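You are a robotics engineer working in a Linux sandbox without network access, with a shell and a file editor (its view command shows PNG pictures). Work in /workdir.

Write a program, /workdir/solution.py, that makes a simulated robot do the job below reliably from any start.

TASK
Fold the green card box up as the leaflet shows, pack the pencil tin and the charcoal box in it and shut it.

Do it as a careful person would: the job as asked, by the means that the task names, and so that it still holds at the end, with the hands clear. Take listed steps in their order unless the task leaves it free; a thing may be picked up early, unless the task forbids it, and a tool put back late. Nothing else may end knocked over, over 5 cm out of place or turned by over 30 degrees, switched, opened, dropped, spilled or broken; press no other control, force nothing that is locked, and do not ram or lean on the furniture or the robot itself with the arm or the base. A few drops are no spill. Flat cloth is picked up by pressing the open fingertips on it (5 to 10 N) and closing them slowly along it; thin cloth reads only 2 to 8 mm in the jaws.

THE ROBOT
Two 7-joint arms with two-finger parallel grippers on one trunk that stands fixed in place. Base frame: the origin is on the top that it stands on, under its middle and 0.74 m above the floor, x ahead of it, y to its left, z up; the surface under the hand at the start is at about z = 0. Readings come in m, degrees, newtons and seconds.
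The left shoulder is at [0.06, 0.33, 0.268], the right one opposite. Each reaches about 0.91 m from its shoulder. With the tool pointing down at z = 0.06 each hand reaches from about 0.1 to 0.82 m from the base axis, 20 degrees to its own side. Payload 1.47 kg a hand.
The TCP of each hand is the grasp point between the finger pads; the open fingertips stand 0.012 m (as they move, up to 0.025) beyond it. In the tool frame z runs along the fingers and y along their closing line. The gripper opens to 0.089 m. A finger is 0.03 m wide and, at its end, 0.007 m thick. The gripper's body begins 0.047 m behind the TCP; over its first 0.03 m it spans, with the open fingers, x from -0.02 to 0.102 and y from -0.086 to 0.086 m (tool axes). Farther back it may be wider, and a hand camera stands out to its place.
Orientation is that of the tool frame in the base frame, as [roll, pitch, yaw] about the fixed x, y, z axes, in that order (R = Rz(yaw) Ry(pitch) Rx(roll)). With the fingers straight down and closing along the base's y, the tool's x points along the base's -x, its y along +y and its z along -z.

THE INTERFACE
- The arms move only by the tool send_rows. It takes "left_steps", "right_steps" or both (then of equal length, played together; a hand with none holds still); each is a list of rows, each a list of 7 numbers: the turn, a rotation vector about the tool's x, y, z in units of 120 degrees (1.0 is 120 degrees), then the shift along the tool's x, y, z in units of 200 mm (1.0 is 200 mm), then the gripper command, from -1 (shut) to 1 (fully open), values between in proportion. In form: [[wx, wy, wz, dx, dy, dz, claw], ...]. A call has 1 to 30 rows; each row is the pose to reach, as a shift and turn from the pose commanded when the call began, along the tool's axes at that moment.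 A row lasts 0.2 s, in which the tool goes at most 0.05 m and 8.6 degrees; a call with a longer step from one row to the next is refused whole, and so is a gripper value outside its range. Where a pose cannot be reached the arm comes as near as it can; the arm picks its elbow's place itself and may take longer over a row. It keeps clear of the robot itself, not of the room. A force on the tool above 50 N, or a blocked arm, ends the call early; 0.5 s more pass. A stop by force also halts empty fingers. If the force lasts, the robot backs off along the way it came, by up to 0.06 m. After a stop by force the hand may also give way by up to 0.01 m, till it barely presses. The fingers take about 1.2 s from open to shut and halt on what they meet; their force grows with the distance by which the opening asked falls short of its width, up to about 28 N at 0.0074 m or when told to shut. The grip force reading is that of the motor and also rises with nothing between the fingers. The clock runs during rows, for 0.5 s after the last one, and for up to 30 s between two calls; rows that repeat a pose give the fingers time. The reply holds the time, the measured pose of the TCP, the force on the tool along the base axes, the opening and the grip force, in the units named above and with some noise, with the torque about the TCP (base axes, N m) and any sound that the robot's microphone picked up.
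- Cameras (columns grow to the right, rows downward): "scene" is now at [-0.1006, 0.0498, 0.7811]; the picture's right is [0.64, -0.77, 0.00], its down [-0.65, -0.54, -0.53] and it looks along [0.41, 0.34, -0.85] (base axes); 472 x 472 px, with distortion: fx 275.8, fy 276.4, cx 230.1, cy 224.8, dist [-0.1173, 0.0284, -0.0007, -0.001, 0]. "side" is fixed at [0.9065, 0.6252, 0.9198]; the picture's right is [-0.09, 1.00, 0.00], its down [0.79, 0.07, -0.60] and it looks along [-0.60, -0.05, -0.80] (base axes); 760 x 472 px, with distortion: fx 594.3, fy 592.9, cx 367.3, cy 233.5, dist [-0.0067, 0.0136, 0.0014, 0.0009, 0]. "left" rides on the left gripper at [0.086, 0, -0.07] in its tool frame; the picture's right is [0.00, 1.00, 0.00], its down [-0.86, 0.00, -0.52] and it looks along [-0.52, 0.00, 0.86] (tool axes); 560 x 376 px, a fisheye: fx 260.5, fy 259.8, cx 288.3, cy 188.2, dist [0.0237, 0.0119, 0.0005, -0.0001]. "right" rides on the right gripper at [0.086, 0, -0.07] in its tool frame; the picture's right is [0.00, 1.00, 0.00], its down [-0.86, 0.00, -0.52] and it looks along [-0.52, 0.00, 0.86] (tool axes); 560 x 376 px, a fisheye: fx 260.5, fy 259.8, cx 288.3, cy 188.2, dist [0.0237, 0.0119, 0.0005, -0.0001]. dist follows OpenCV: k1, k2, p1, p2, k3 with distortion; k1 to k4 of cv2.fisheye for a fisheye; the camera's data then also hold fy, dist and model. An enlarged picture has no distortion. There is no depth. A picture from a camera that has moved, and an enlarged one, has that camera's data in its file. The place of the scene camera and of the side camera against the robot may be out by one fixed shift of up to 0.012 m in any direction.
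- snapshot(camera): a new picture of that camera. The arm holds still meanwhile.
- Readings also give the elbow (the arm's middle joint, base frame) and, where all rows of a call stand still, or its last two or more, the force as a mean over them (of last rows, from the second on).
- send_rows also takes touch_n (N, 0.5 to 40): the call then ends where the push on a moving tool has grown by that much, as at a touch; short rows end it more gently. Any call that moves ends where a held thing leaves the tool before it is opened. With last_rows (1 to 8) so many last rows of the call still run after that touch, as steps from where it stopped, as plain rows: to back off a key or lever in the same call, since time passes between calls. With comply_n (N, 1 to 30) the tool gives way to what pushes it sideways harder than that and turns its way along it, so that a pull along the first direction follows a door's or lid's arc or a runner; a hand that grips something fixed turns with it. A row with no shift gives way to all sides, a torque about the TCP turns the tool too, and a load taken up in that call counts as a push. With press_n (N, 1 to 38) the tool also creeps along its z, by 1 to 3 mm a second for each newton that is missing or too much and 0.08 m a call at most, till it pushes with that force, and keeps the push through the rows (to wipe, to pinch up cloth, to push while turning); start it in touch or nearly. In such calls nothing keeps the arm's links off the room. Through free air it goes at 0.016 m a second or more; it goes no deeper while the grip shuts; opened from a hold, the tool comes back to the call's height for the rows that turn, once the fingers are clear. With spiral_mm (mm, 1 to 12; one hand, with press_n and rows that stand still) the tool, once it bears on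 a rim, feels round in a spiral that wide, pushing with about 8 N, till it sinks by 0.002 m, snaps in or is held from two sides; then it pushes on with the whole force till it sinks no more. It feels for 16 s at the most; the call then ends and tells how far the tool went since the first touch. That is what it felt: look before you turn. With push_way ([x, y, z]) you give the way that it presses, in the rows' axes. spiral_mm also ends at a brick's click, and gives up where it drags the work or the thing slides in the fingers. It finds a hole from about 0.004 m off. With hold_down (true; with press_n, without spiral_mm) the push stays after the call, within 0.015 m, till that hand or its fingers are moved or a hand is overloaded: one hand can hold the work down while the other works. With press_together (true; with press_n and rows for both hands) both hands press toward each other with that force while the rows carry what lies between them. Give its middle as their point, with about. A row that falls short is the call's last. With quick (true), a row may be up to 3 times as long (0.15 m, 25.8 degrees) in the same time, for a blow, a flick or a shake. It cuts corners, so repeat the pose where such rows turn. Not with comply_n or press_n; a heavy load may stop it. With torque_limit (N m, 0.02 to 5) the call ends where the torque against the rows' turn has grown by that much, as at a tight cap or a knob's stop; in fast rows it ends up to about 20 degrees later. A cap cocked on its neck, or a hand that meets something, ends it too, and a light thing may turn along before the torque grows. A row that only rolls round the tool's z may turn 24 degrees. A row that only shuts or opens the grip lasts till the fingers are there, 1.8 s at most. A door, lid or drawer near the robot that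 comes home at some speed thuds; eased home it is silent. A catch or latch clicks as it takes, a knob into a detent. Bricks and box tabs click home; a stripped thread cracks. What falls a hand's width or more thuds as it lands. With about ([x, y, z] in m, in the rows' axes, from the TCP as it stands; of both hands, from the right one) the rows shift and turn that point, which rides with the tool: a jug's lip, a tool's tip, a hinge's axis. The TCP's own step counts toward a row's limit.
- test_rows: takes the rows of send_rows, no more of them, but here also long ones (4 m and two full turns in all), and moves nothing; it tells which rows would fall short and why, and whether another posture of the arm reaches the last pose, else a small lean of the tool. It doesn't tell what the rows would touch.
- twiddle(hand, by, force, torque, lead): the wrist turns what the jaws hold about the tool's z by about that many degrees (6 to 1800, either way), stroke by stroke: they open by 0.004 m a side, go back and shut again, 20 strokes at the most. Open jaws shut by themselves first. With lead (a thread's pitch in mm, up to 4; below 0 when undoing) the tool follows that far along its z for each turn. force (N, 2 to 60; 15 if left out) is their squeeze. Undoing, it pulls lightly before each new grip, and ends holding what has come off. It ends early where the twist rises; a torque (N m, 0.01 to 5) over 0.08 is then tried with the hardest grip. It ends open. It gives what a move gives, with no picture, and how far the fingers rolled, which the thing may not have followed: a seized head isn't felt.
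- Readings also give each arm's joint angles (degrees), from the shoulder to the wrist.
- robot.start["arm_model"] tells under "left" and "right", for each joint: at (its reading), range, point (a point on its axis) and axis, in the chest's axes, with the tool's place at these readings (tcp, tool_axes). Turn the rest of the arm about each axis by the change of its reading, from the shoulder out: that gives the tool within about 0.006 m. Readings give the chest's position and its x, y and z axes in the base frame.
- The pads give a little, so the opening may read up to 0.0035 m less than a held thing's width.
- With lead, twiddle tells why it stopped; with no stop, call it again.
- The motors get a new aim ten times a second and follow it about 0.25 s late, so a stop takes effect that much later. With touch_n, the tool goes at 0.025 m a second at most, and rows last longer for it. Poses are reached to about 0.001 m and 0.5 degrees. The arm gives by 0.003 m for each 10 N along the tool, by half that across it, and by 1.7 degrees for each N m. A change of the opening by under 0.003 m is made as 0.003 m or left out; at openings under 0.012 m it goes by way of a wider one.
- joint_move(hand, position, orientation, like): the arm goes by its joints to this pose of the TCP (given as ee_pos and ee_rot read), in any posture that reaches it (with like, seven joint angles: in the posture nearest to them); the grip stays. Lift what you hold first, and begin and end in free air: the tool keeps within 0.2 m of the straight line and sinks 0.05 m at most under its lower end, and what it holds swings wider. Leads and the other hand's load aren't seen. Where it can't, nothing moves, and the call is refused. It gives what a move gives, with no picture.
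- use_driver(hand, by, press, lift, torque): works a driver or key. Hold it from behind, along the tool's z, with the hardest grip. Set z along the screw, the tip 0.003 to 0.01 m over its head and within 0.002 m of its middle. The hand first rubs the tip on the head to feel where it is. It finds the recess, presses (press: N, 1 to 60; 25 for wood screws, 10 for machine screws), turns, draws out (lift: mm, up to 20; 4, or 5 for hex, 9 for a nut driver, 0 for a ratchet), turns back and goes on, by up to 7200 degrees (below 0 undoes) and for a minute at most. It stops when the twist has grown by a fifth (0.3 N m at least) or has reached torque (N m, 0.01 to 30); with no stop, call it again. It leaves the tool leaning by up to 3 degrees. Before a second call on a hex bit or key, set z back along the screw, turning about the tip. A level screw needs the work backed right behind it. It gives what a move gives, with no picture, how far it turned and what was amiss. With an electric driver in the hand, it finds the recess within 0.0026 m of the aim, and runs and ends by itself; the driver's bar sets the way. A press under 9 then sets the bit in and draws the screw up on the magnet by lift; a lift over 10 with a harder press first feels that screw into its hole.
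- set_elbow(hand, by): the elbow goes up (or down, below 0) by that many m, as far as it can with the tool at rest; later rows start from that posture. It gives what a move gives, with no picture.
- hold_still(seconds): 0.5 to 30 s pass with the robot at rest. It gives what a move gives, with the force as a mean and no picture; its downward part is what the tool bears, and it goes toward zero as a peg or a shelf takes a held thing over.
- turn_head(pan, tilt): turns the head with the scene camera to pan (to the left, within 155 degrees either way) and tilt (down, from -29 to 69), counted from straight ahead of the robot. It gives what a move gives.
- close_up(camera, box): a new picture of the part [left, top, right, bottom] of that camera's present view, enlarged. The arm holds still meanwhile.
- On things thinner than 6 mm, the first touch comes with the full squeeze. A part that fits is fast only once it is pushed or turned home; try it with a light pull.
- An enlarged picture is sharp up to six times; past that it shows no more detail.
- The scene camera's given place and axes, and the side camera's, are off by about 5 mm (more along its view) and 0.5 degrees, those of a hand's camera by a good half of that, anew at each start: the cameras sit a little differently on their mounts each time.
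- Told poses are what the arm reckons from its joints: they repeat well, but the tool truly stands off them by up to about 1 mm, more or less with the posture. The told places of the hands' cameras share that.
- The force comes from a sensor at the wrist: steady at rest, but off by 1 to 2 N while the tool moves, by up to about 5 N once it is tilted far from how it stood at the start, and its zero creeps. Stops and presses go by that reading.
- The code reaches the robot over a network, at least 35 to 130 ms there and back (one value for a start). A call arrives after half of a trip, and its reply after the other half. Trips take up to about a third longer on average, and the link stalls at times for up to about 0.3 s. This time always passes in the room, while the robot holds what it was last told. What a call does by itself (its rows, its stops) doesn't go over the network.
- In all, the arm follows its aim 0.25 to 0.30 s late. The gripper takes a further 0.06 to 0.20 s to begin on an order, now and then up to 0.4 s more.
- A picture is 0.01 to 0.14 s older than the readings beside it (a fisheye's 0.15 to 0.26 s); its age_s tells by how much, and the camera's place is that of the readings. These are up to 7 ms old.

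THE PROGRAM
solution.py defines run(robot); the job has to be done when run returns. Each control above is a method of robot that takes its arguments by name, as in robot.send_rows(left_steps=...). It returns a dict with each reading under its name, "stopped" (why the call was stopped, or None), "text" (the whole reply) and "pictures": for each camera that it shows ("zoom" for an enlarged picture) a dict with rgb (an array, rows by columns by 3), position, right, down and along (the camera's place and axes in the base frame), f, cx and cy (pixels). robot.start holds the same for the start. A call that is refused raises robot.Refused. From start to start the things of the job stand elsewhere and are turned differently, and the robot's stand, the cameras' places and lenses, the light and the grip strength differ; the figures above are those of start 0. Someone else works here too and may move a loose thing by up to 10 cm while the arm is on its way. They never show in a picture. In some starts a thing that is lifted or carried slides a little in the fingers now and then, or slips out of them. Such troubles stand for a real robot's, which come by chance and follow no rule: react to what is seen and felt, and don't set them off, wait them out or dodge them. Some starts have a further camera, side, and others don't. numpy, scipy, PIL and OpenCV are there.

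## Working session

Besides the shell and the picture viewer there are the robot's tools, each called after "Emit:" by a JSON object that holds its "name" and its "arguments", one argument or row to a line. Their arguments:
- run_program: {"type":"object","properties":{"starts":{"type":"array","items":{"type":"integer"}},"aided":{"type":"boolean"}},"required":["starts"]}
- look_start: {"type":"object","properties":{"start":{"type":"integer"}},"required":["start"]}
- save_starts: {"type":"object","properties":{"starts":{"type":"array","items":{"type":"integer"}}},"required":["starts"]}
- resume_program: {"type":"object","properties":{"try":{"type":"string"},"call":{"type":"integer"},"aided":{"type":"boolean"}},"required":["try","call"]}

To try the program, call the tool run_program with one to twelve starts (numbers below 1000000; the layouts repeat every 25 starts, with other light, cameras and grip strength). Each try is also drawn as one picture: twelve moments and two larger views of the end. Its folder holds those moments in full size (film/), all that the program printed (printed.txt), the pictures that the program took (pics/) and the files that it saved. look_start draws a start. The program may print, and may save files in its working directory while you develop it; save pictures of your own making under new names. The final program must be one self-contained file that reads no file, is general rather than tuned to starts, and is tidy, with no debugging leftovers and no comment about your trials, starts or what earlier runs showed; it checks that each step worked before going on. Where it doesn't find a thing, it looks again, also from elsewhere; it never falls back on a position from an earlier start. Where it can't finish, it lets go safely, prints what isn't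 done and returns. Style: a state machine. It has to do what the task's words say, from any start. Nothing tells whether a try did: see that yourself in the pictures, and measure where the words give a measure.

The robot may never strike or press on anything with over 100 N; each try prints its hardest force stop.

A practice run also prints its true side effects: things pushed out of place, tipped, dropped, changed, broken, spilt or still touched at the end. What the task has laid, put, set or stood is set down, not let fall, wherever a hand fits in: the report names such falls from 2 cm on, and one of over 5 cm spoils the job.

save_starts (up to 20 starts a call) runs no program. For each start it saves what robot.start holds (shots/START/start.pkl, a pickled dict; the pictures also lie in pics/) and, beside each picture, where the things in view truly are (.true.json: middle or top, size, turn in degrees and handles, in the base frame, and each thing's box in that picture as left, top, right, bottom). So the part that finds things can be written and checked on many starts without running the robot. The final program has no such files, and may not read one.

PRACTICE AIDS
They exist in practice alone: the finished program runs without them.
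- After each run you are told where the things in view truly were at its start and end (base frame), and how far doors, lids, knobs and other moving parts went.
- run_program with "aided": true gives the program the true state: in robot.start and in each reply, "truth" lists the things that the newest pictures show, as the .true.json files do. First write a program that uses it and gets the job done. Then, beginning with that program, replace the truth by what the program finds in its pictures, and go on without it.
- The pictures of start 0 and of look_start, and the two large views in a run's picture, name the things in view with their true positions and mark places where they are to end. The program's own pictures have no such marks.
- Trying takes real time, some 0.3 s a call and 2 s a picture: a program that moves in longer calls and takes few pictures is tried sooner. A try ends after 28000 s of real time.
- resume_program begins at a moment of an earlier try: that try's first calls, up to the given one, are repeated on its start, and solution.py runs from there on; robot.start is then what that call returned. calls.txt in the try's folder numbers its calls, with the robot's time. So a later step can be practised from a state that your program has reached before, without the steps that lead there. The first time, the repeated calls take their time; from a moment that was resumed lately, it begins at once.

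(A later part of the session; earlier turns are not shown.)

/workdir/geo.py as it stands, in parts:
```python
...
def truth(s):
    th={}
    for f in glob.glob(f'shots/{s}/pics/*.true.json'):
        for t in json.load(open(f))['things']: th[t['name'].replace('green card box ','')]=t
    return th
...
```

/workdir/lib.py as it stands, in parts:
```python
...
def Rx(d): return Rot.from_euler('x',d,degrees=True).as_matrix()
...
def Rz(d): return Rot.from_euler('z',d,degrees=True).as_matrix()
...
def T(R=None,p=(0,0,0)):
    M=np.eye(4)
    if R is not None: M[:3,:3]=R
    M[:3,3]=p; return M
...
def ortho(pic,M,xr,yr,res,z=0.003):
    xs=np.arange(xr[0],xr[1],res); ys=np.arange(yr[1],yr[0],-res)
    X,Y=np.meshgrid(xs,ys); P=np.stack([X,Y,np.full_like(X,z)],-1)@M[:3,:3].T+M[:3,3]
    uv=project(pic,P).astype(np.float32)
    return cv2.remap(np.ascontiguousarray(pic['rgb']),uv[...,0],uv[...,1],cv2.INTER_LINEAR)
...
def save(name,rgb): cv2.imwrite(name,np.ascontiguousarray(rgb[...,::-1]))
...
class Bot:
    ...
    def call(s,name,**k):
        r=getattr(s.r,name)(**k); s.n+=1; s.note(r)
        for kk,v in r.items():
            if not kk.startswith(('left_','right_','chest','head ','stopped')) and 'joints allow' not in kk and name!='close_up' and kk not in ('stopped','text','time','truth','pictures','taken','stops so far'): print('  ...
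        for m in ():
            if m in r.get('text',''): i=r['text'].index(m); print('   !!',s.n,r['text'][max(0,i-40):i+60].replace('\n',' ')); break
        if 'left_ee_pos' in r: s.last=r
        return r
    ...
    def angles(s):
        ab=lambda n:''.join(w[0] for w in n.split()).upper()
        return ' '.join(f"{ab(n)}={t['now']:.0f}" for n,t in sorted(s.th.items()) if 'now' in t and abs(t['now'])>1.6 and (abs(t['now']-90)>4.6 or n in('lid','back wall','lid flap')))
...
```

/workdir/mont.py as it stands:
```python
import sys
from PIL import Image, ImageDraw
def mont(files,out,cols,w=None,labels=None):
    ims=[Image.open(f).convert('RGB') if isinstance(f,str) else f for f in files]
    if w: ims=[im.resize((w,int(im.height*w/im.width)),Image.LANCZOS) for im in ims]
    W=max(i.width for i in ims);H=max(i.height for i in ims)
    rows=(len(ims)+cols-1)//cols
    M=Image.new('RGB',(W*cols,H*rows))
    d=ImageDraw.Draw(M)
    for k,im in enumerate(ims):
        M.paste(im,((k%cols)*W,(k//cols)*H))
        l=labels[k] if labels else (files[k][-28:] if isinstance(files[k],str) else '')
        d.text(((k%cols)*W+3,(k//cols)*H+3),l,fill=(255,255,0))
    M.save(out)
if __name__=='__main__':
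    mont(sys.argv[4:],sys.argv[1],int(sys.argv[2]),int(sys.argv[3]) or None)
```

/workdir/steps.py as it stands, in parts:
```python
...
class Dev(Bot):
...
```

Emit:
{"name": "run_program", "arguments": {
  "starts": [22]
}}

```text
start 22: the program ran to its end; ended at 20 s after 13 calls; force stops 0; side effects: none; picture: runs/060_start22/film.png
truly, at the start (base frame, m): green card box middle [0.412, 0.491, 0.002], turned 136.0 degrees; pencil tin middle [0.615, 0.704, 0.009], turned 160.0 degrees; green card box inside top [0.411, 0.49, 0.003], turned 136.0 degrees; charcoal box middle [0.159, 0.185, 0.009], turned 87.0 degrees; green card box right side middle [0.332, 0.568, 0.002], turned to 0.0 degrees (shut 90.0, open 0.0); green card box back wall middle [0.339, 0.415, 0.002], turned to -0.0 degrees (shut 90.0, open 0.0); green card box front wall middle [0.486, 0.568, 0.002], turned to -0.0 degrees (shut 90.0, open 0.0); green card box right back ear middle [0.259, 0.492, 0.002], turned to 0.0 degrees (shut 90.0, open 0.0); green card box left lid wing middle [0.339, 0.27, 0.002], turned to 0.0 degrees (shut 90.0, open 0.0); green card box right front ear middle [0.407, 0.646, 0.002], turned to -0.0 degrees (shut 90.0, open 0.0); green card box wall top middle [0.505, 0.588, 0.002], turned to -0.0 degrees (shut 90.0, open 0.0); green card box left side middle [0.493, 0.414, 0.002], turned to 0.0 degrees (shut 90.0, open 0.0); green card box inner wall middle [0.524, 0.608, 0.002], turned to -0.0 degrees (shut 90.0, open 0.0); green card box left back ear middle [0.419, 0.338, 0.002], turned to 0.0 degrees (shut 90.0, open 0.0); green card box leaflet middle [0.654, 0.32, 0.133], turned -132.0 degrees; green card box left front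 ear middle [0.567, 0.492, 0.002], turned to -0.0 degrees (shut 90.0, open 0.0)
truly, at the end (base frame, m): green card box middle [0.412, 0.491, 0.002], turned 136.0 degrees; pencil tin middle [0.615, 0.704, 0.009], turned 160.0 degrees; green card box inside top [0.411, 0.49, 0.003], turned 136.0 degrees; charcoal box middle [0.159, 0.185, 0.009], turned 87.0 degrees; green card box front wall middle [0.486, 0.568, 0.002], turned to -0.0 degrees (shut 90.0, open 0.0); green card box right side middle [0.332, 0.568, 0.002], turned to 0.0 degrees (shut 90.0, open 0.0); green card box right front ear middle [0.407, 0.646, 0.002], turned to -0.0 degrees (shut 90.0, open 0.0); green card box wall top middle [0.505, 0.588, 0.002], turned to -0.0 degrees (shut 90.0, open 0.0); green card box inner wall middle [0.524, 0.608, 0.002], turned to -0.0 degrees (shut 90.0, open 0.0); green card box back wall middle [0.339, 0.415, 0.002], turned to -0.0 degrees (shut 90.0, open 0.0); green card box left side middle [0.493, 0.414, 0.002], turned to 0.0 degrees (shut 90.0, open 0.0); green card box left front ear middle [0.567, 0.492, 0.002], turned to -0.0 degrees (shut 90.0, open 0.0); green card box right back ear middle [0.259, 0.492, 0.002], turned to 0.0 degrees (shut 90.0, open 0.0); green card box left back ear middle [0.419, 0.338, 0.002], turned to 0.0 degrees (shut 90.0, open 0.0); green card box lid middle [0.269, 0.342, 0.002], turned to 0.0 degrees (shut 90.0, open 0.0); green card box right lid wing middle [0.194, 0.409, 0.002], turned to 0.0 degrees (shut 90.0, open 0.0)
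truly, parts that move: green card box right side turns from 90 (shut) to 0 (open) degrees: 0 at the start, 0 to 0 on the way, 0 at the end; green card box back wall turns from 90 (shut) to 0 (open) degrees: -0 at the start, -0 to -0 on the way, -0 at the end; green card box front wall turns from 90 (shut) to 0 (open) degrees: -0 at the start, -0 to -0 on the way, -0 at the end; green card box right back ear turns from 90 (shut) to 0 (open) degrees: 0 at the start, 0 to 0 on the way, 0 at the end; green card box left lid wing turns from 90 (shut) to 0 (open) degrees: 0 at the start, 0 to 0 on the way, 0 at the end; green card box right front ear turns from 90 (shut) to 0 (open) degrees: -0 at the start, -0 to -0 on the way, -0 at the end; green card box wall top turns from 90 (shut) to 0 (open) degrees: -0 at the start, -0 to -0 on the way, -0 at the end; green card box left side turns from 90 (shut) to 0 (open) degrees: 0 at the start, 0 to 0 on the way, 0 at the end
[0.6337 1.1032 0.7108]
[-52.7, -23.2, 27.7, 152.6, -30.8, 25.7, 159.6]
[-105.1, -90.2, 72.5, 146.8, 77.9, 65.1, 175.4]
[-105.0, -90.1, 72.3, 147.0, 77.8, 65.0, 175.2]
[-105.1, -90.0, 72.5, 146.9, 77.9, 64.9, 175.4]
   !! 11 send_rows left hand out of reach, approached as far as the arm can row 1 (row 1: joint 2, 7 at its end (1 is at the shoulder); short by 0.005 m and 4.0 degrees)
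   !! 12 send_rows left hand out of reach, approached as far as the arm can row 1 (row 1: joint 2, 7 at its end (1 is at the shoulder); short by 0.012 m and 8.0 degrees)
```

View /tmp/a.png

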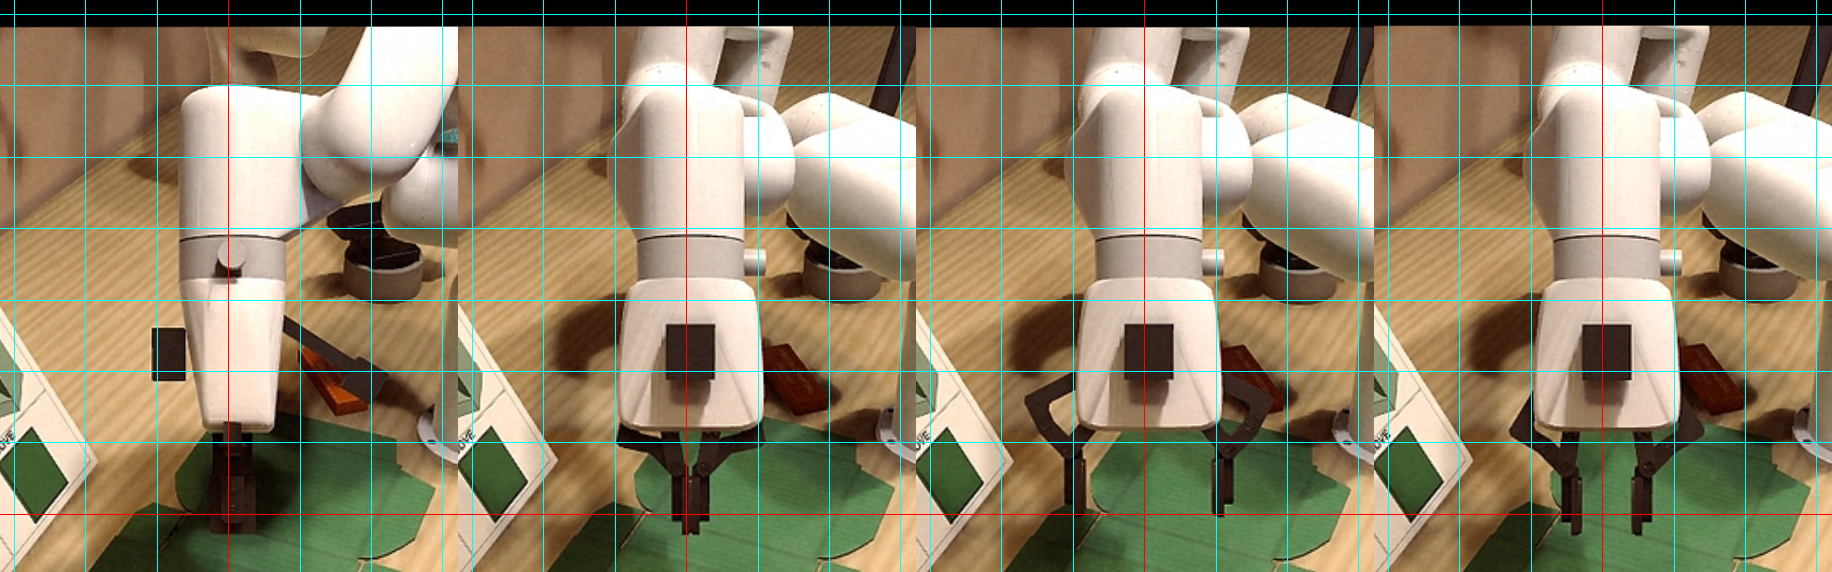

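```bash
cd /workdir && ls runs/060_start22/pics && python3 mont.py /tmp/b.png 3 600 shots/1/pics/000_side.png shots/5/pics/000_side.png shots/13/pics/000_side.png shots/1/pics/000_scene.png shots/5/pics/000_scene.png shots/13/pics/000_scene.png
```

```text
000_left.json
000_left.png
000_right.json
000_right.png
000_scene.json
000_scene.png
000_side.json
000_side.png
005_zoom.json
005_zoom.png
007_zoom.json
007_zoom.png
010_zoom.json
010_zoom.png
012_zoom.json
012_zoom.png
016_zoom.json
016_zoom.png
```

View /tmp/b.png

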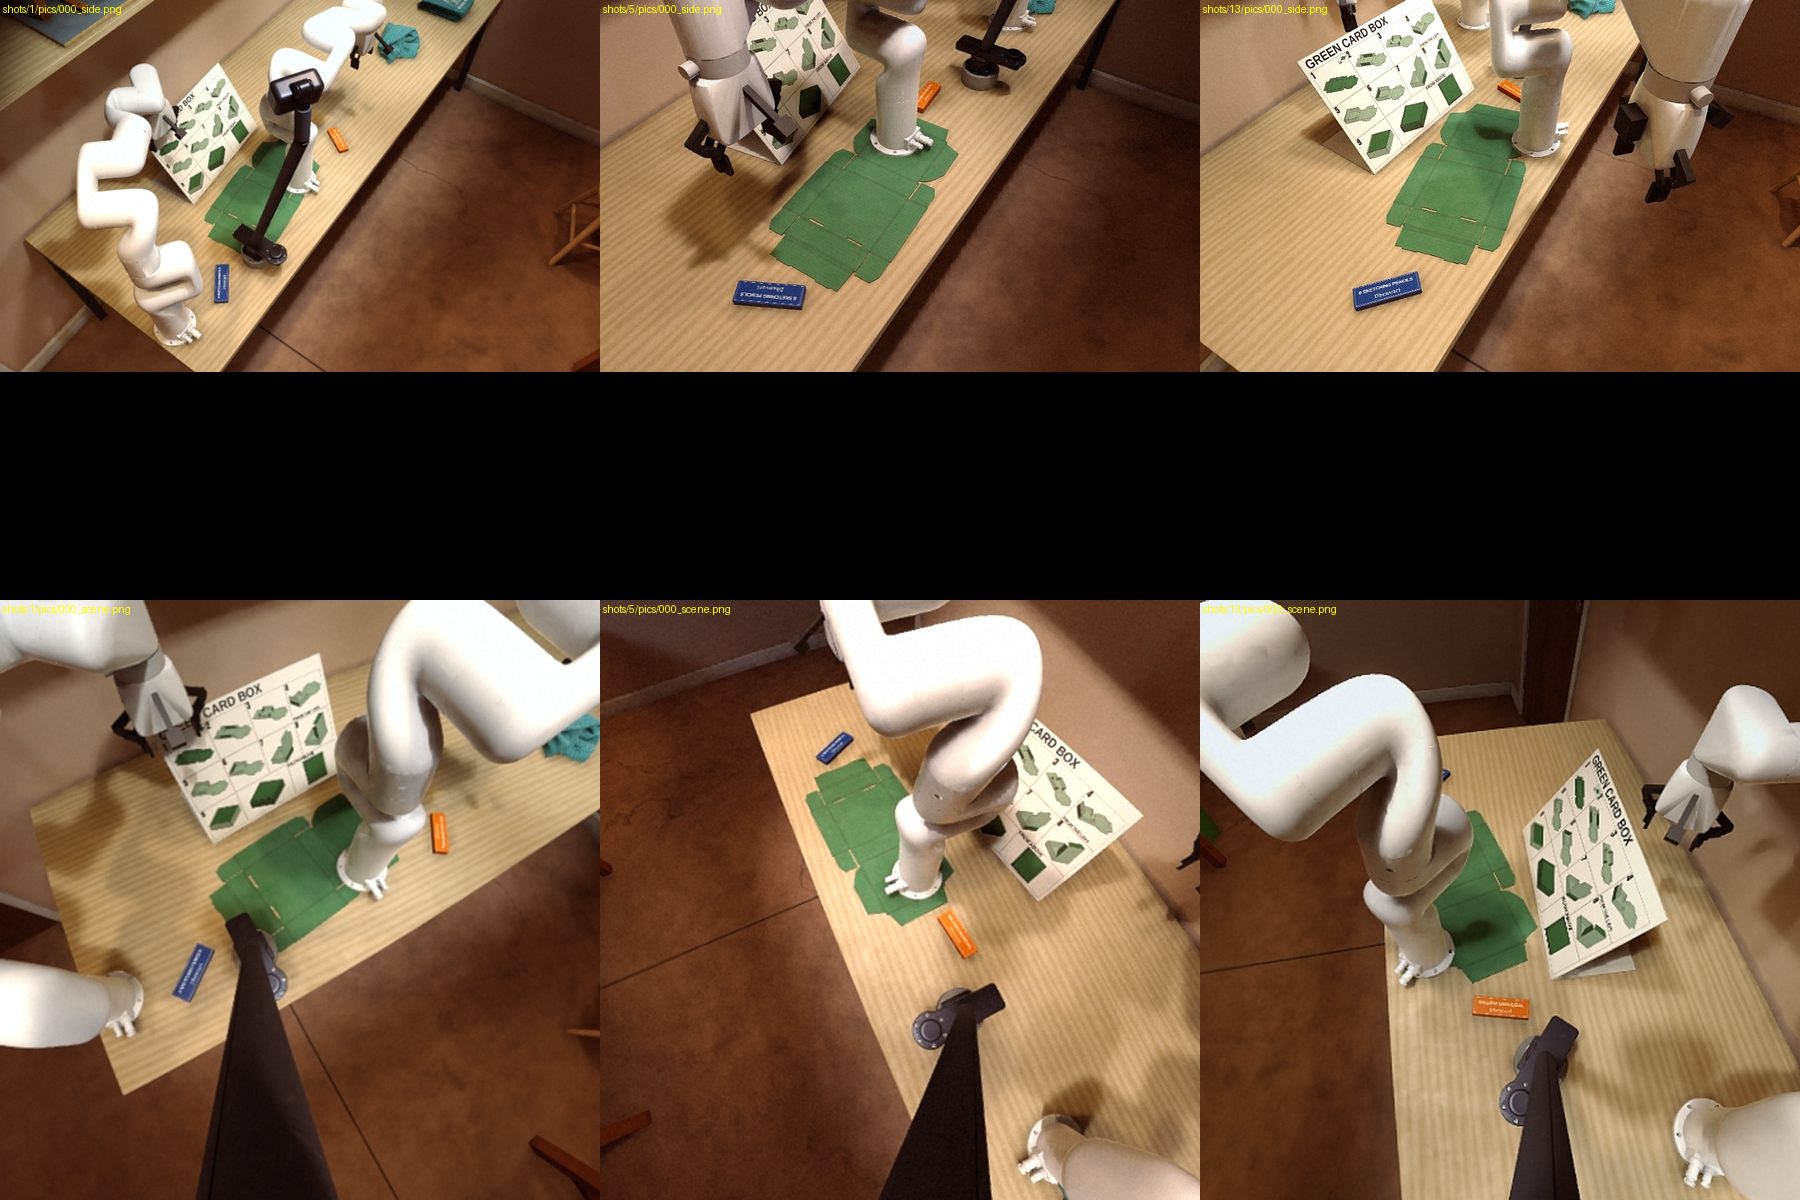

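```bash
cd /workdir
cat > solution.py <<'E'
import sys; sys.path.insert(0,'/workdir')
from steps import *
def run(robot):
    b=Dev(robot); ims=[]
    for pan,tilt in ((20,20),(-45,20),(-110,25),(135,40),(70,69),(-60,69)):
        r=b.call('turn_head',pan=pan,tilt=tilt); p=r['pictures'].get('scene') or b.call('snapshot',camera='scene')['pictures']['scene']
        print(list(r['pictures']),p['position'],r['head pan, tilt']); ims.append(p['rgb'])
    save('/tmp/a.png',np.vstack([np.hstack(ims[:3]),np.hstack(ims[3:])]))
E
```

```text
(no output)
```

Emit:
{"name": "run_program", "arguments": {
  "starts": [13],
  "aided": true
}}

```text
start 13: the program ran to its end; ended at 15 s after 12 calls; force stops 0; side effects: none; picture: runs/061_start13/film.png
truly, at the start (base frame, m): green card box middle [0.289, 0.44, 0.002], turned 147.0 degrees; pencil tin middle [0.483, 0.658, 0.009], turned -178.0 degrees; green card box inside top [0.288, 0.439, 0.003], turned 147.0 degrees; charcoal box middle [0.049, 0.122, 0.009], turned -61.0 degrees; green card box leaflet middle [0.382, 0.127, 0.133], turned -140.0 degrees; green card box left lid wing middle [0.261, 0.209, 0.002], turned to 0.0 degrees (shut 90.0, open 0.0); green card box right front ear middle [0.254, 0.591, 0.002], turned to -0.0 degrees (shut 90.0, open 0.0); green card box left back ear middle [0.326, 0.292, 0.002], turned to 0.0 degrees (shut 90.0, open 0.0); green card box right side middle [0.196, 0.5, 0.002], turned to 0.0 degrees (shut 90.0, open 0.0)
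truly, at the end (base frame, m): green card box middle [0.289, 0.44, 0.002], turned 147.0 degrees; pencil tin middle [0.483, 0.658, 0.009], turned -178.0 degrees; green card box inside top [0.288, 0.439, 0.003], turned 147.0 degrees; charcoal box middle [0.049, 0.122, 0.009], turned -61.0 degrees; green card box leaflet middle [0.382, 0.127, 0.133], turned -140.0 degrees; green card box left lid wing middle [0.261, 0.209, 0.002], turned to 0.0 degrees (shut 90.0, open 0.0); green card box right front ear middle [0.254, 0.591, 0.002], turned to -0.0 degrees (shut 90.0, open 0.0); green card box left back ear middle [0.326, 0.292, 0.002], turned to 0.0 degrees (shut 90.0, open 0.0); green card box right side middle [0.196, 0.5, 0.002], turned to 0.0 degrees (shut 90.0, open 0.0)
truly, parts that move: green card box left lid wing turns from 90 (shut) to 0 (open) degrees: 0 at the start, 0 to 0 on the way, 0 at the end; green card box right front ear turns from 90 (shut) to 0 (open) degrees: -0 at the start, -0 to -0 on the way, -0 at the end; green card box left back ear turns from 90 (shut) to 0 (open) degrees: 0 at the start, 0 to 0 on the way, 0 at the end; green card box right side turns from 90 (shut) to 0 (open) degrees: 0 at the start, 0 to 0 on the way, 0 at the end
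[] [-0.0587  0.0369  0.8446] [20.0, 19.9]
[] [-0.0838 -0.0762  0.8446] [-45.0, 19.9]
[] [-0.1963 -0.0998  0.8351] [-110.0, 25.0]
[] [-0.2286  0.0685  0.8083] [135.1, 40.0]
[] [-0.1389  0.0578  0.7677] [69.9, 68.8]
[] [-0.1293 -0.0533  0.7677] [-60.1, 68.8]
```

View /tmp/a.png

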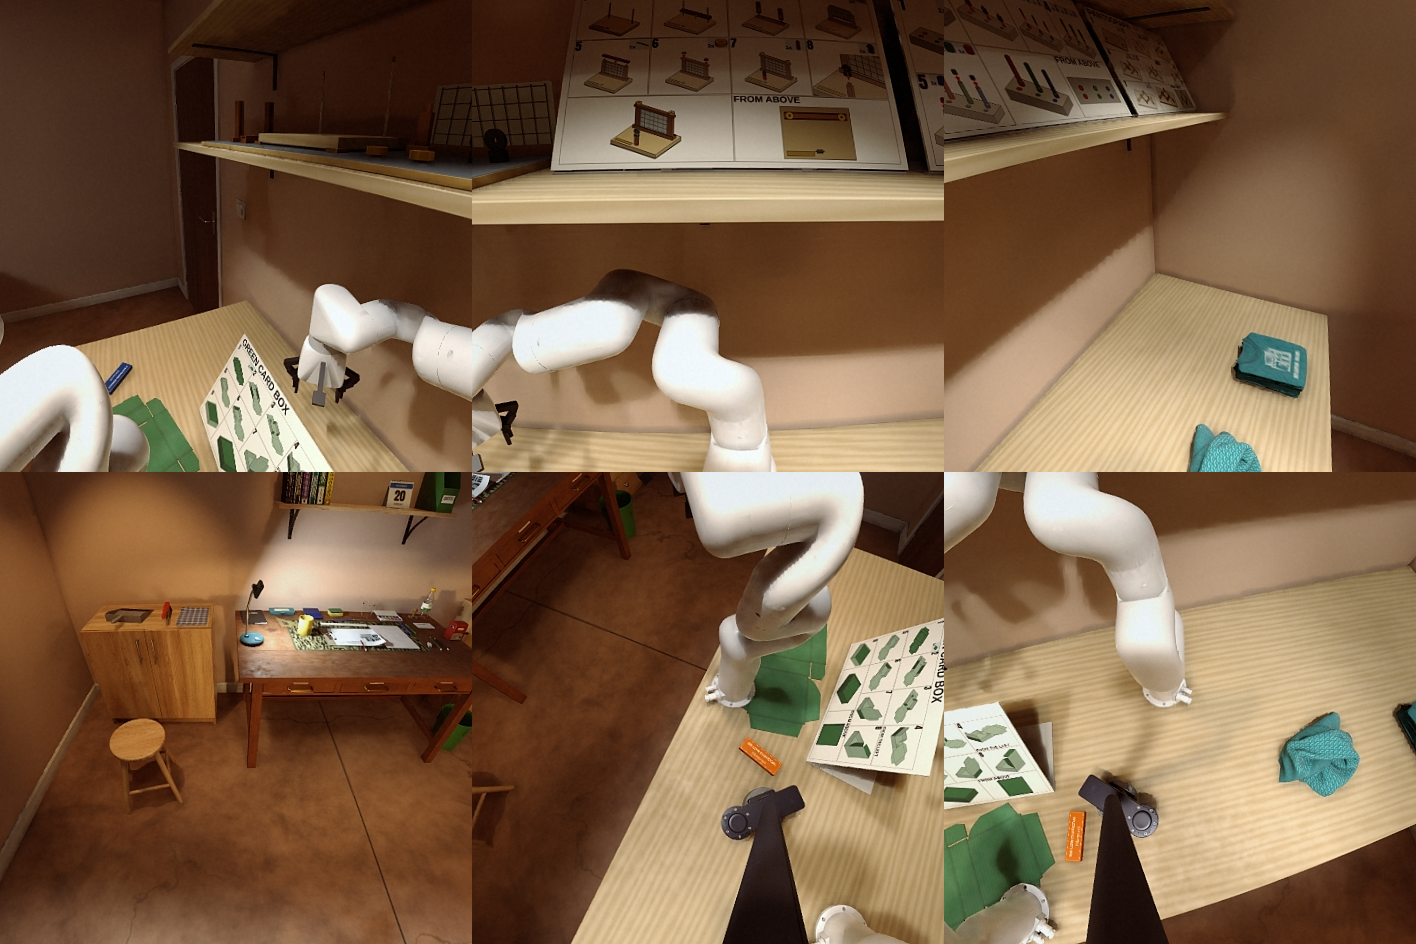

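```bash
cd /workdir
cat > /tmp/col.py <<'E'
import sys; sys.path.insert(0,'/workdir')
import pickle,glob
from lib import *
from geo import truth
rows={}
for s in sorted(int(p.split('/')[1]) for p in glob.glob('shots/*/start.pkl')):
    st=pickle.load(open(f'shots/{s}/start.pkl','rb')); th=truth(s)
    for cam in ('scene','left','right'):
        pic=st['pictures'][cam]; out={}
        for n,key,xr,yr,z in (('card','green card box',(-.12,.12),(-.12,.12),.003),('tin','pencil tin',(-.045,.045),(-.014,.014),.017),('char','charcoal box',(-.04,.04),(-.012,.012),.018),('table','green card box',(-.1,.1),(-.25,-.2),0),('leaf','leaflet',(-.2,.2),(.0,.25),0)):
            t=th[key]; M=T(Rz(t['yaw']),[*t['centre'][:2],0])
            if n=='leaf': M=M@T(Rx(63),[0,-0.0965,0])
            im=ortho(pic,M,xr,yr,0.003,z).reshape(-1,3).astype(float); im=im[im.sum(1)>0]
            if len(im)<50: continue
            a=np.log((im[:,0]+3)/(im[:,1]+3)); b=np.log((im[:,2]+3)/(im[:,1]+3))
            k={'card':a<-0.1,'tin':b>0.25,'char':a>0.45,'table':(a>0.05)&(b<-0.25),'leaf':im[:,2]>np.percentile(im[:,2],60)}[n]
            if k.mean()<0.3: continue
            rows.setdefault((cam=='scene',n),[]).append([np.median(a[k]),np.median(b[k]),np.median(im[k,1])])
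for k in sorted(rows):
    v=np.array(rows[k]); print(k,len(v),'a',np.round(np.percentile(v[:,0],[0,10,50,90,100]),2),'b',np.round(np.percentile(v[:,1],[0,10,50,90,100]),2),'G',np.percentile(v[:,2],[0,50,100]))
E
python3 /tmp/col.py; python3 mont.py /tmp/a.png 6 320 shots/{0,2,4,6,7,8,9,11,12,14,15,16,17,18,19,20,21,22}/pics/000_scene.png
```

```text
(False, 'card') 45 a [-0.47 -0.38 -0.3  -0.25 -0.23] b [-0.62 -0.58 -0.49 -0.39 -0.33] G [ 68. 119. 211.]
(False, 'char') 2 a [0.53 0.57 0.73 0.9  0.94] b [-1.31 -1.31 -1.29 -1.28 -1.28] G [ 54. 101. 148.]
(False, 'leaf') 48 a [-0.06 -0.    0.03  0.13  0.32] b [-0.48 -0.15 -0.1  -0.    0.01] G [ 78. 235. 255.]
(False, 'table') 34 a [0.09 0.14 0.21 0.3  0.79] b [-0.61 -0.4  -0.35 -0.29 -0.27] G [ 13.  163.5 218. ]
(False, 'tin') 36 a [-0.4  -0.26 -0.17 -0.07  0.02] b [0.32 0.34 0.41 0.57 0.65] G [ 40.   72.  143.5]
(True, 'card') 21 a [-0.37 -0.36 -0.31 -0.22 -0.21] b [-0.73 -0.66 -0.52 -0.45 -0.41] G [ 55. 105. 152.]
(True, 'char') 24 a [0.54 0.54 0.61 0.88 1.3 ] b [-1.18 -1.09 -0.98 -0.83 -0.79] G [ 13.   111.25 144.  ]
(True, 'leaf') 24 a [-0.01  0.02  0.07  0.09  0.12] b [-0.16 -0.14 -0.1  -0.07 -0.07] G [164.  223.5 255. ]
(True, 'table') 20 a [0.13 0.18 0.22 0.24 0.27] b [-0.47 -0.42 -0.38 -0.34 -0.27] G [105.  148.5 217. ]
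(True, 'tin') 19 a [-0.16 -0.15 -0.09 -0.02  0.  ] b [0.29 0.31 0.39 0.46 0.57] G [ 45.   65.5 109. ]
```

View /tmp/a.png

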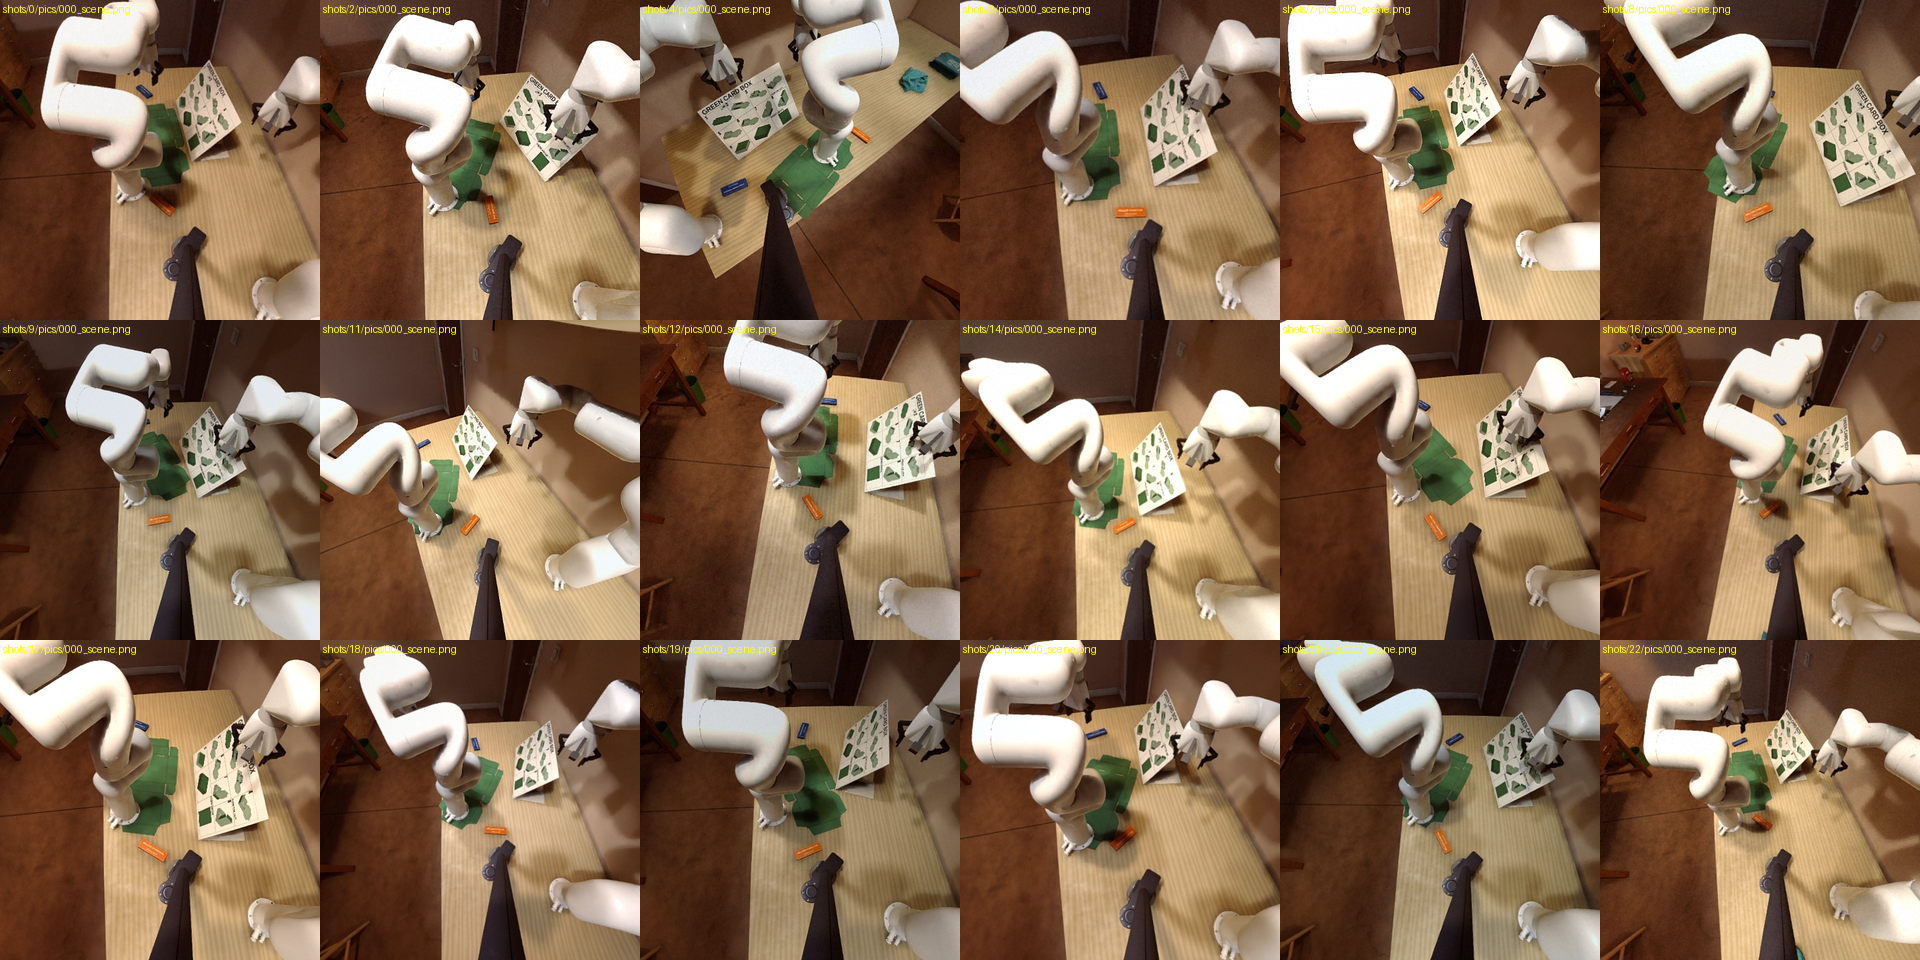

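```bash
mkdir -p /workdir/src && cd /workdir && cat > src/10_geometry.py <<'E'
"""Folds the green card box, packs the pencil tin and the charcoal box in it and shuts it.

One hand (FRONT) looks, folds and packs; the other (BACK) holds the card down and works the lid.
The box's frame has its origin under the middle of the box's floor, y toward the lid, z up.
Lengths are in metres, angles in degrees, forces in newtons. Poses are 4 x 4 matrices.
"""
import itertools
import re

import cv2
import numpy as np
from scipy.sparse import coo_matrix
from scipy.sparse.csgraph import dijkstra
from scipy.spatial import cKDTree
from scipy.spatial.transform import Rotation


class Failed(Exception):
    """A step did not work."""


# ---------------------------------------------------------------------------------- geometry

def sin(angle):
    return np.sin(np.radians(angle))


def cos(angle):
    return np.cos(np.radians(angle))


def wrap(angle):
    return (angle + 180) % 360 - 180


def heading(v):
    return np.degrees(np.arctan2(v[..., 1], v[..., 0]))


def norm(v):
    return np.linalg.norm(v, axis=-1)


def unit(v):
    return v / (norm(v)[..., None] + 1e-12)


def dot(a, b):
    return (a * b).sum(-1)


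def spin(vector):
    """The rotation (or rotations) by a rotation vector."""
    return Rotation.from_rotvec(vector, degrees=True).as_matrix()


def rx(angle):
    return spin([angle, 0, 0])


def ry(angle):
    return spin([0, angle, 0])


def rz(angle):
    return spin(np.multiply.outer(angle, [0, 0, 1.0]))


def pose(R=np.eye(3), p=(0, 0, 0)):
    M = np.zeros(np.broadcast_shapes(np.shape(R)[:-2], np.shape(p)[:-1]) + (4, 4))
    M[..., :3, :3], M[..., :3, 3], M[..., 3, 3] = R, p, 1
    return M


def shift(x=0.0, y=0.0, z=0.0):
    return pose(p=(x, y, z))


def flat(place):
    """The pose of a place (x, y, yaw) on the table."""
    place = np.asarray(place, float)
    return pose(rz(place[..., 2]), place * [1, 1, 0])


def place_of(M):
    return np.array([M[0, 3], M[1, 3], heading(M[:3, 0])])


def about(R, point):
    return pose(R, point - R @ np.asarray(point, float))


def apply(M, points):
    """Points (n x 3) carried by a pose, or by each of a stack of poses."""
    return np.asarray(points, float) @ np.swapaxes(M[..., :3, :3], -1, -2) + M[..., None, :3, 3]


def turn_between(A, B):
    return Rotation.from_matrix(A[:3, :3].T @ B[:3, :3]).as_rotvec(degrees=True)


def gap(A, B):
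    return norm(A[:3, 3] - B[:3, 3]), norm(turn_between(A, B))


def between(A, B, s):
    return pose(A[:3, :3] @ spin(turn_between(A, B) * s), A[:3, 3] + (B[:3, 3] - A[:3, 3]) * s)


def rim(corners, spacing):
    """Points along a closed polygon, and the direction of its edge at each."""
    points, ways = [], []
    for a, b in zip(corners, np.roll(corners, -1, 0)):
        n = max(1, round(norm(b - a) / spacing))
        points += [a + (b - a) * (i + 0.5) / n for i in range(n)]
        ways += [unit(b - a)] * n
    return np.array(points), np.array(ways)


def rectangle(length, width, z=0.0):
    return np.array([[sx * length / 2, sy * width / 2, z] for sx, sy in ((1, 1), (-1, 1), (-1, -1), (1, -1))])


# ---------------------------------------------------------------------------------- the things

CARD = 0.003
WALL_TOP = 0.0527
FRONT_WALL_Y = -0.0782
ITEMS = {"pencil tin": (0.128, 0.044, 0.017), "charcoal box": (0.115, 0.038, 0.018)}
PACKED_Y = {"pencil tin": -0.016, "charcoal box": 0.043}
LEAFLET = np.array([[0.21, -0.0965, 0], [0.21, 0.038, 0.265], [-0.21, 0.038, 0.265], [-0.21, -0.0965, 0]])


def card_panels():
    """name: (parent, frame of its crease with x toward the free edge, outline), all as the blank lies flat."""
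    def mirrored(half):
        return half + [(-x, y) for x, y in reversed(half)]

    table = {
        "floor": (None, (0, 0, 0), mirrored([(86.5, -81.5), (86.5, 81.5)])),
        "front wall": ("floor", (0, -81.5, -90), mirrored([(88, -130.7), (88, -81.5)])),
        "wall top": ("front wall", (0, -130.7, -90), mirrored([(83, -137.3), (83, -130.7)])),
        "inner wall": ("wall top", (0, -137.3, -90),
                       mirrored([(31, -184), (31, -187), (64, -187), (64, -184), (80.5, -184), (83, -137.3)])),
        "back wall": ("floor", (0, 81.5, 90), mirrored([(86.5, 81.5), (86.5, 130.9)])),
        "lid": ("back wall", (0, 130.9, 90), mirrored([(82, 130.9), (82, 283.7)])),
        "flap": ("lid", (0, 283.7, 90), mirrored([(77, 283.7), (65, 324)])),
    }
    for side, s in (("right", 1), ("left", -1)):
        for name, parent, (x, y, way), outline in (
                ("side", "floor", (86.5, 20, 0), [(86.5, -78.5), (136, -78.5), (136, 78.5), (86.5, 78.5)]),
                ("front ear", f"{side} side", (112, -78.2, -90),
                 [(90.5, -78.2), (90.5, -137), (123.5, -137), (134, -118), (134, -78.2)]),
                ("back ear", f"{side} side", (112, 78.2, 90),
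                 [(134, 78.2), (134, 117.5), (123.5, 135), (90.5, 135), (90.5, 78.2)]),
                ("wing", "lid", (82, 235, 0),
                 [(82, 136), (105, 146), (118, 162), (123.5, 180), (123.5, 260), (110, 275), (82, 277)])):
            table[f"{side} {name}"] = (parent, (s * x, y, 90 + s * (way - 90)), [(s * u, v) for u, v in outline[::s]])
    return {name: (parent, flat((x / 1000, y / 1000, way)), np.array([(u, v, 0) for u, v in outline]) / 1000)
            for name, (parent, (x, y, way), outline) in table.items()}


PANELS = card_panels()


def panel_poses(angles):
    """Where each panel is in the box's frame when the creases stand at these angles."""
    poses = {None: np.eye(4)}
    for name, (parent, crease, _) in PANELS.items():
        hinge = crease @ shift(z=CARD / 2)
        poses[name] = poses[parent] @ hinge @ pose(ry(-angles.get(name, 0))) @ np.linalg.inv(hinge)
    return poses


def card_points(angles, spacing=0.02):
    """Points on the edges of all panels and across them."""
    poses, out = panel_poses(angles), []
    for name, (_, _, outline) in PANELS.items():
        edge = np.vstack([outline, rim(outline, spacing)[0]])
        out.append(apply(poses[name], np.vstack([edge, (edge + outline.mean(0)) / 2, outline.mean(0)])))
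    return np.vstack(out)


# ---------------------------------------------------------------------------------- the hand

def down(camera):
    """Fingers straight down, the hand's camera toward this heading."""
    return rz(camera) @ rx(180)


def leaning(way, tilt, camera=0):
    """Fingers tilted to point toward the heading way; camera 0 is on top, 180 underneath."""
    return rz(way) @ ry(-tilt) @ down(camera)


def tip(R, point, width=0.0, finger=0, x=0.0):
    """The hand's pose with its fingertips' middle (or the pad's end of finger +1 or -1) at the point."""
    return pose(R, np.asarray(point, float) - R @ tip_offset(width, finger, x))


def tip_offset(width, finger=0, x=0.0):
    return np.array([x, finger * width / 2, np.sqrt(0.055 ** 2 - (width / 2 - 0.0089) ** 2) - 0.0297])
E
cat > src/20_room.py <<'E'


# ---------------------------------------------------------------------------------- arms and room

SHOULDER = {"left": np.array([0.06, 0.33, 0.268]), "right": np.array([0.06, -0.33, 0.268])}
OTHER = {"left": "right", "right": "left"}
UPPER_ARM, FOREARM, WRIST_OFFSET, WRIST_BACK = 0.2977, 0.3511, 0.076, 0.2467
UP = np.array([0.0, 0.0, 1.0])
MAST = [((0, 0, 0.1), (-0.13, 0, 0.75), 0.03), ((-0.06, 0, 0.09), (0.05, 0, 0.11), 0.04), ((0, 0, 0), (0, 0, 0.05), 0.055)]
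TRAVEL_Z = 0.33
ARM_BALLS = 8


def hand_balls(width):
    """Balls (x, y, z, radius) in the tool's frame that cover the hand."""
    balls = [(0, 0, -0.255, 0.05), (0, 0, -0.195, 0.045), (0.086, 0, -0.08, 0.021), (0.055, 0, -0.11, 0.014),
             (-0.04, 0, -0.1, 0.026)]
    for s in (1, -1):
        balls += [(0, s * 0.015, -0.135, 0.04), (0, s * 0.022, -0.08, 0.034), (0, s * (0.035 + 0.4 * width), -0.052, 0.018),
                  (0, s * (width / 2 + 0.002), -0.02, 0.015), (0, s * width / 2, 0.008, 0.015)]
    return np.array(balls)


def arm_balls(hand, elbow, wrist, poses, width):
    """Centres and radii of balls that cover the arm (the first ARM_BALLS) and its hand."""
    shoulder, tool = SHOULDER[hand], hand_balls(width)
    links = [shoulder + (elbow - shoulder) * s for s in (0.33, 0.66, 1)]
    links += [elbow + (wrist - elbow) * s for s in (0.2, 0.4, 0.6, 0.8, 1)]
    radii = np.r_[0.07, 0.07, 0.075, 0.07, 0.07, 0.065, 0.06, 0.055, tool[:, 3]]
    return np.concatenate([np.stack(links, -2), apply(poses, tool[:, :3])], -2), radii


def posture(hand, poses, width):
    """The arm's balls at these poses, elbow up, and the room left to its limits (below 0: out of reach)."""
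    shoulder, x, z = SHOULDER[hand], poses[..., :3, 0], poses[..., :3, 2]
    root = poses[..., :3, 3] - WRIST_BACK * z
    outward = unit((root - shoulder) * [1, 1, 0])
    offset = unit(outward - z * dot(outward, z)[..., None])
    wrist = root - WRIST_OFFSET * offset
    span, way = norm(wrist - shoulder), unit(wrist - shoulder)
    along = np.clip((span ** 2 + UPPER_ARM ** 2 - FOREARM ** 2) / (2 * span), -UPPER_ARM, UPPER_ARM)
    across = unit(np.cross(way, np.cross(UP, outward)))
    elbow = shoulder + way * along[..., None] + across * np.sqrt(UPPER_ARM ** 2 - along ** 2)[..., None]
    roll = np.degrees(np.arccos(np.clip(dot(offset, x), -1, 1)))
    slack = np.minimum.reduce([UPPER_ARM + FOREARM - 0.008 - span, span - 0.135, dot(wrist - shoulder, outward) - 0.09,
                               (160 - roll) * 0.002, (160 - abs(heading(outward))) * 0.002,
                               (0.62 - abs(dot(z, np.cross(UP, outward)))) * 0.1])
    return *arm_balls(hand, elbow, wrist, poses, width), slack


def to_capsule(points, a, b, radius):
    a, way = np.array(a, float), np.subtract(b, a)
    s = np.clip((points - a) @ way / (way @ way), 0, 1)
    return norm(points - a - s[..., None] * way) - radius


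def apart(balls, others):
    """The least distance between two sets of balls."""
    (a, ra), (b, rb) = balls[:2], others[:2]
    return (norm(a[..., :, None, :] - b[..., None, :, :]) - ra[:, None] - rb).min((-1, -2))


class Room:
    """The table top (a pose and its half sizes), the wall behind it, the leaflet and the robot's fixed parts."""

    def __init__(self, table, half, leaflet):
        self.table, self.half, self.leaflet = np.linalg.inv(table), np.array(half), np.linalg.inv(leaflet)
        self.wall = np.sign(table[:3, 1] @ leaflet[:3, 1])

    def on_table(self, points):
        """How far inside the table's edge the points lie."""
        return (self.half - abs(points @ self.table[:2, :3].T + self.table[:2, 3])).min(-1)

    def to_leaflet(self, points):
        x, y, z = np.moveaxis(points @ self.leaflet[:3, :3].T + self.leaflet[:3, 3], -1, 0)
        profile = np.maximum.reduce([-0.892 * (y + 0.0965) + 0.452 * z, 0.977 * (y - 0.0965) + 0.215 * z, z - 0.265])
        beside = abs(x) - 0.21
        return np.where((profile > 0) & (beside > 0), np.hypot(profile, beside), np.maximum(profile, beside))

    def to_furniture(self, points):
        wall = self.half[1] - self.wall * (points @ self.table[1, :3] + self.table[1, 3])
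        return np.minimum(wall - 0.02, self.to_leaflet(points))

    @staticmethod
    def to_robot(points, hands=("left", "right")):
        """The distance to the mast and to these arms' columns."""
        columns = [(SHOULDER[h] * [1, 1, 0], SHOULDER[h], 0.064) for h in hands]
        return np.minimum.reduce([to_capsule(points, *part) for part in MAST + columns])

    def fit(self, hand, poses, width):
        """The arm's balls at these poses, and the least room left to its limits and to the fixed things."""
        centres, radii, slack = posture(hand, poses, width)
        clear = np.minimum(self.to_furniture(centres), self.to_robot(centres, [OTHER[hand]])) - radii
        own = self.to_robot(centres[..., ARM_BALLS:, :], [hand]) - radii[ARM_BALLS:]
        return centres, radii, np.minimum.reduce([slack, clear.min(-1), own.min(-1)])
E
cat > build.sh <<'E'
#!/bin/bash
cat /workdir/src/*.py > /workdir/sol.py
E
chmod +x build.sh && ./build.sh && cat > /tmp/tab.py <<'E'
import sys; sys.path.insert(0,'/workdir')
import pickle,glob
from sol import *
import lib
from geo import truth
ims=[];out={}
for s in sorted(int(p.split('/')[1]) for p in glob.glob('shots/*/start.pkl')):
    st=pickle.load(open(f'shots/{s}/start.pkl','rb')); th=truth(s)
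    res=0.008; xr=(-0.8,1.3); yr=(-1.1,1.4); M=0
    for cam in ('scene','side'):
        im=lib.ortho(st['pictures'][cam],np.eye(4),xr,yr,res,0); f=np.log(cv2.blur(im,(3,3)).astype(float)+3)
        a=f[...,0]-f[...,1]; b=f[...,2]-f[...,1]
        m=cv2.morphologyEx(((a>0.03)&(a<-0.8*b)&(b<-0.25)).astype(np.uint8),cv2.MORPH_OPEN,np.ones((5,5)))
        M=M+m
        if cam=='scene': v=im.copy()
    m=(M>1).astype(np.uint8)
    ys,xs=np.nonzero(m); r=cv2.minAreaRect(np.stack([xs,ys],1).astype(np.float32))
    v[m>0]=v[m>0]//2+np.uint8([0,0,127]); cv2.polylines(v,[np.int32(cv2.boxPoints(r))],True,(255,0,0),1); cv2.putText(v,str(s),(5,20),0,0.7,(255,255,255),2); ims.append(v)
    P=cv2.boxPoints(r); P=np.stack([xr[0]+P[:,0]*res,yr[1]-P[:,1]*res],1)
    if norm(P[1]-P[0])<norm(P[2]-P[1]): P=np.roll(P,1,0)
    c=P.mean(0); ang=heading(P[1]-P[0])%180; half=(norm(P[1]-P[0])/2,norm(P[2]-P[1])/2)
    L=np.linalg.inv(flat((*c,ang))); q=apply(L,[[0.06,0.33,0]])[0]
    print(s,round(ang,1),np.round(half,3),'left base inside by',np.round(half-abs(q[:2]),3))
lib.save('/tmp/a.png',np.vstack([np.hstack(ims[i:i+8]) for i in range(0,24,8)]))
E
python3 /tmp/tab.py
```

```text
0 46.9 [0.683 0.365] left base inside by [0.531 0.066]
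1 90.0 [0.752 0.584] left base inside by [0.078 0.188]
2 54.5 [0.54  0.374] left base inside by [0.265 0.129]
4 90.6 [0.756 0.61 ] left base inside by [0.084 0.21 ]
5 108.1 [0.726 0.383] left base inside by [0.684 0.353]
6 42.6 [0.61  0.362] left base inside by [0.485 0.056]
7 45.0 [0.741 0.41 ] left base inside by [0.734 0.086]
8 33.1 [0.677 0.415] left base inside by [0.517 0.066]
9 75.1 [0.689 0.402] left base inside by [0.594 0.002]
10 45.0 [0.679 0.441] left base inside by [0.445 0.092]
11 42.9 [0.771 0.416] left base inside by [0.66  0.084]
12 41.3 [0.617 0.36 ] left base inside by [0.412 0.084]
13 43.3 [0.638 0.558] left base inside by [0.486 0.088]
14 44.6 [0.667 0.549] left base inside by [0.602 0.096]
15 43.3 [0.719 0.394] left base inside by [0.647 0.082]
16 50.9 [0.717 0.502] left base inside by [0.63  0.148]
17 45.0 [0.693 0.41 ] left base inside by [0.61  0.092]
18 41.1 [0.742 0.248] left base inside by [ 0.665 -0.169]
19 34.1 [0.639 0.512] left base inside by [0.528 0.113]
20 45.0 [0.699 0.41 ] left base inside by [0.485 0.092]
21 40.8 [0.626 0.409] left base inside by [0.543 0.067]
22 44.5 [0.79  0.418] left base inside by [0.652 0.094]
24 36.6 [0.766 0.385] left base inside by [0.651 0.056]
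28 39.3 [0.717 0.381] left base inside by [0.681 0.065]
```

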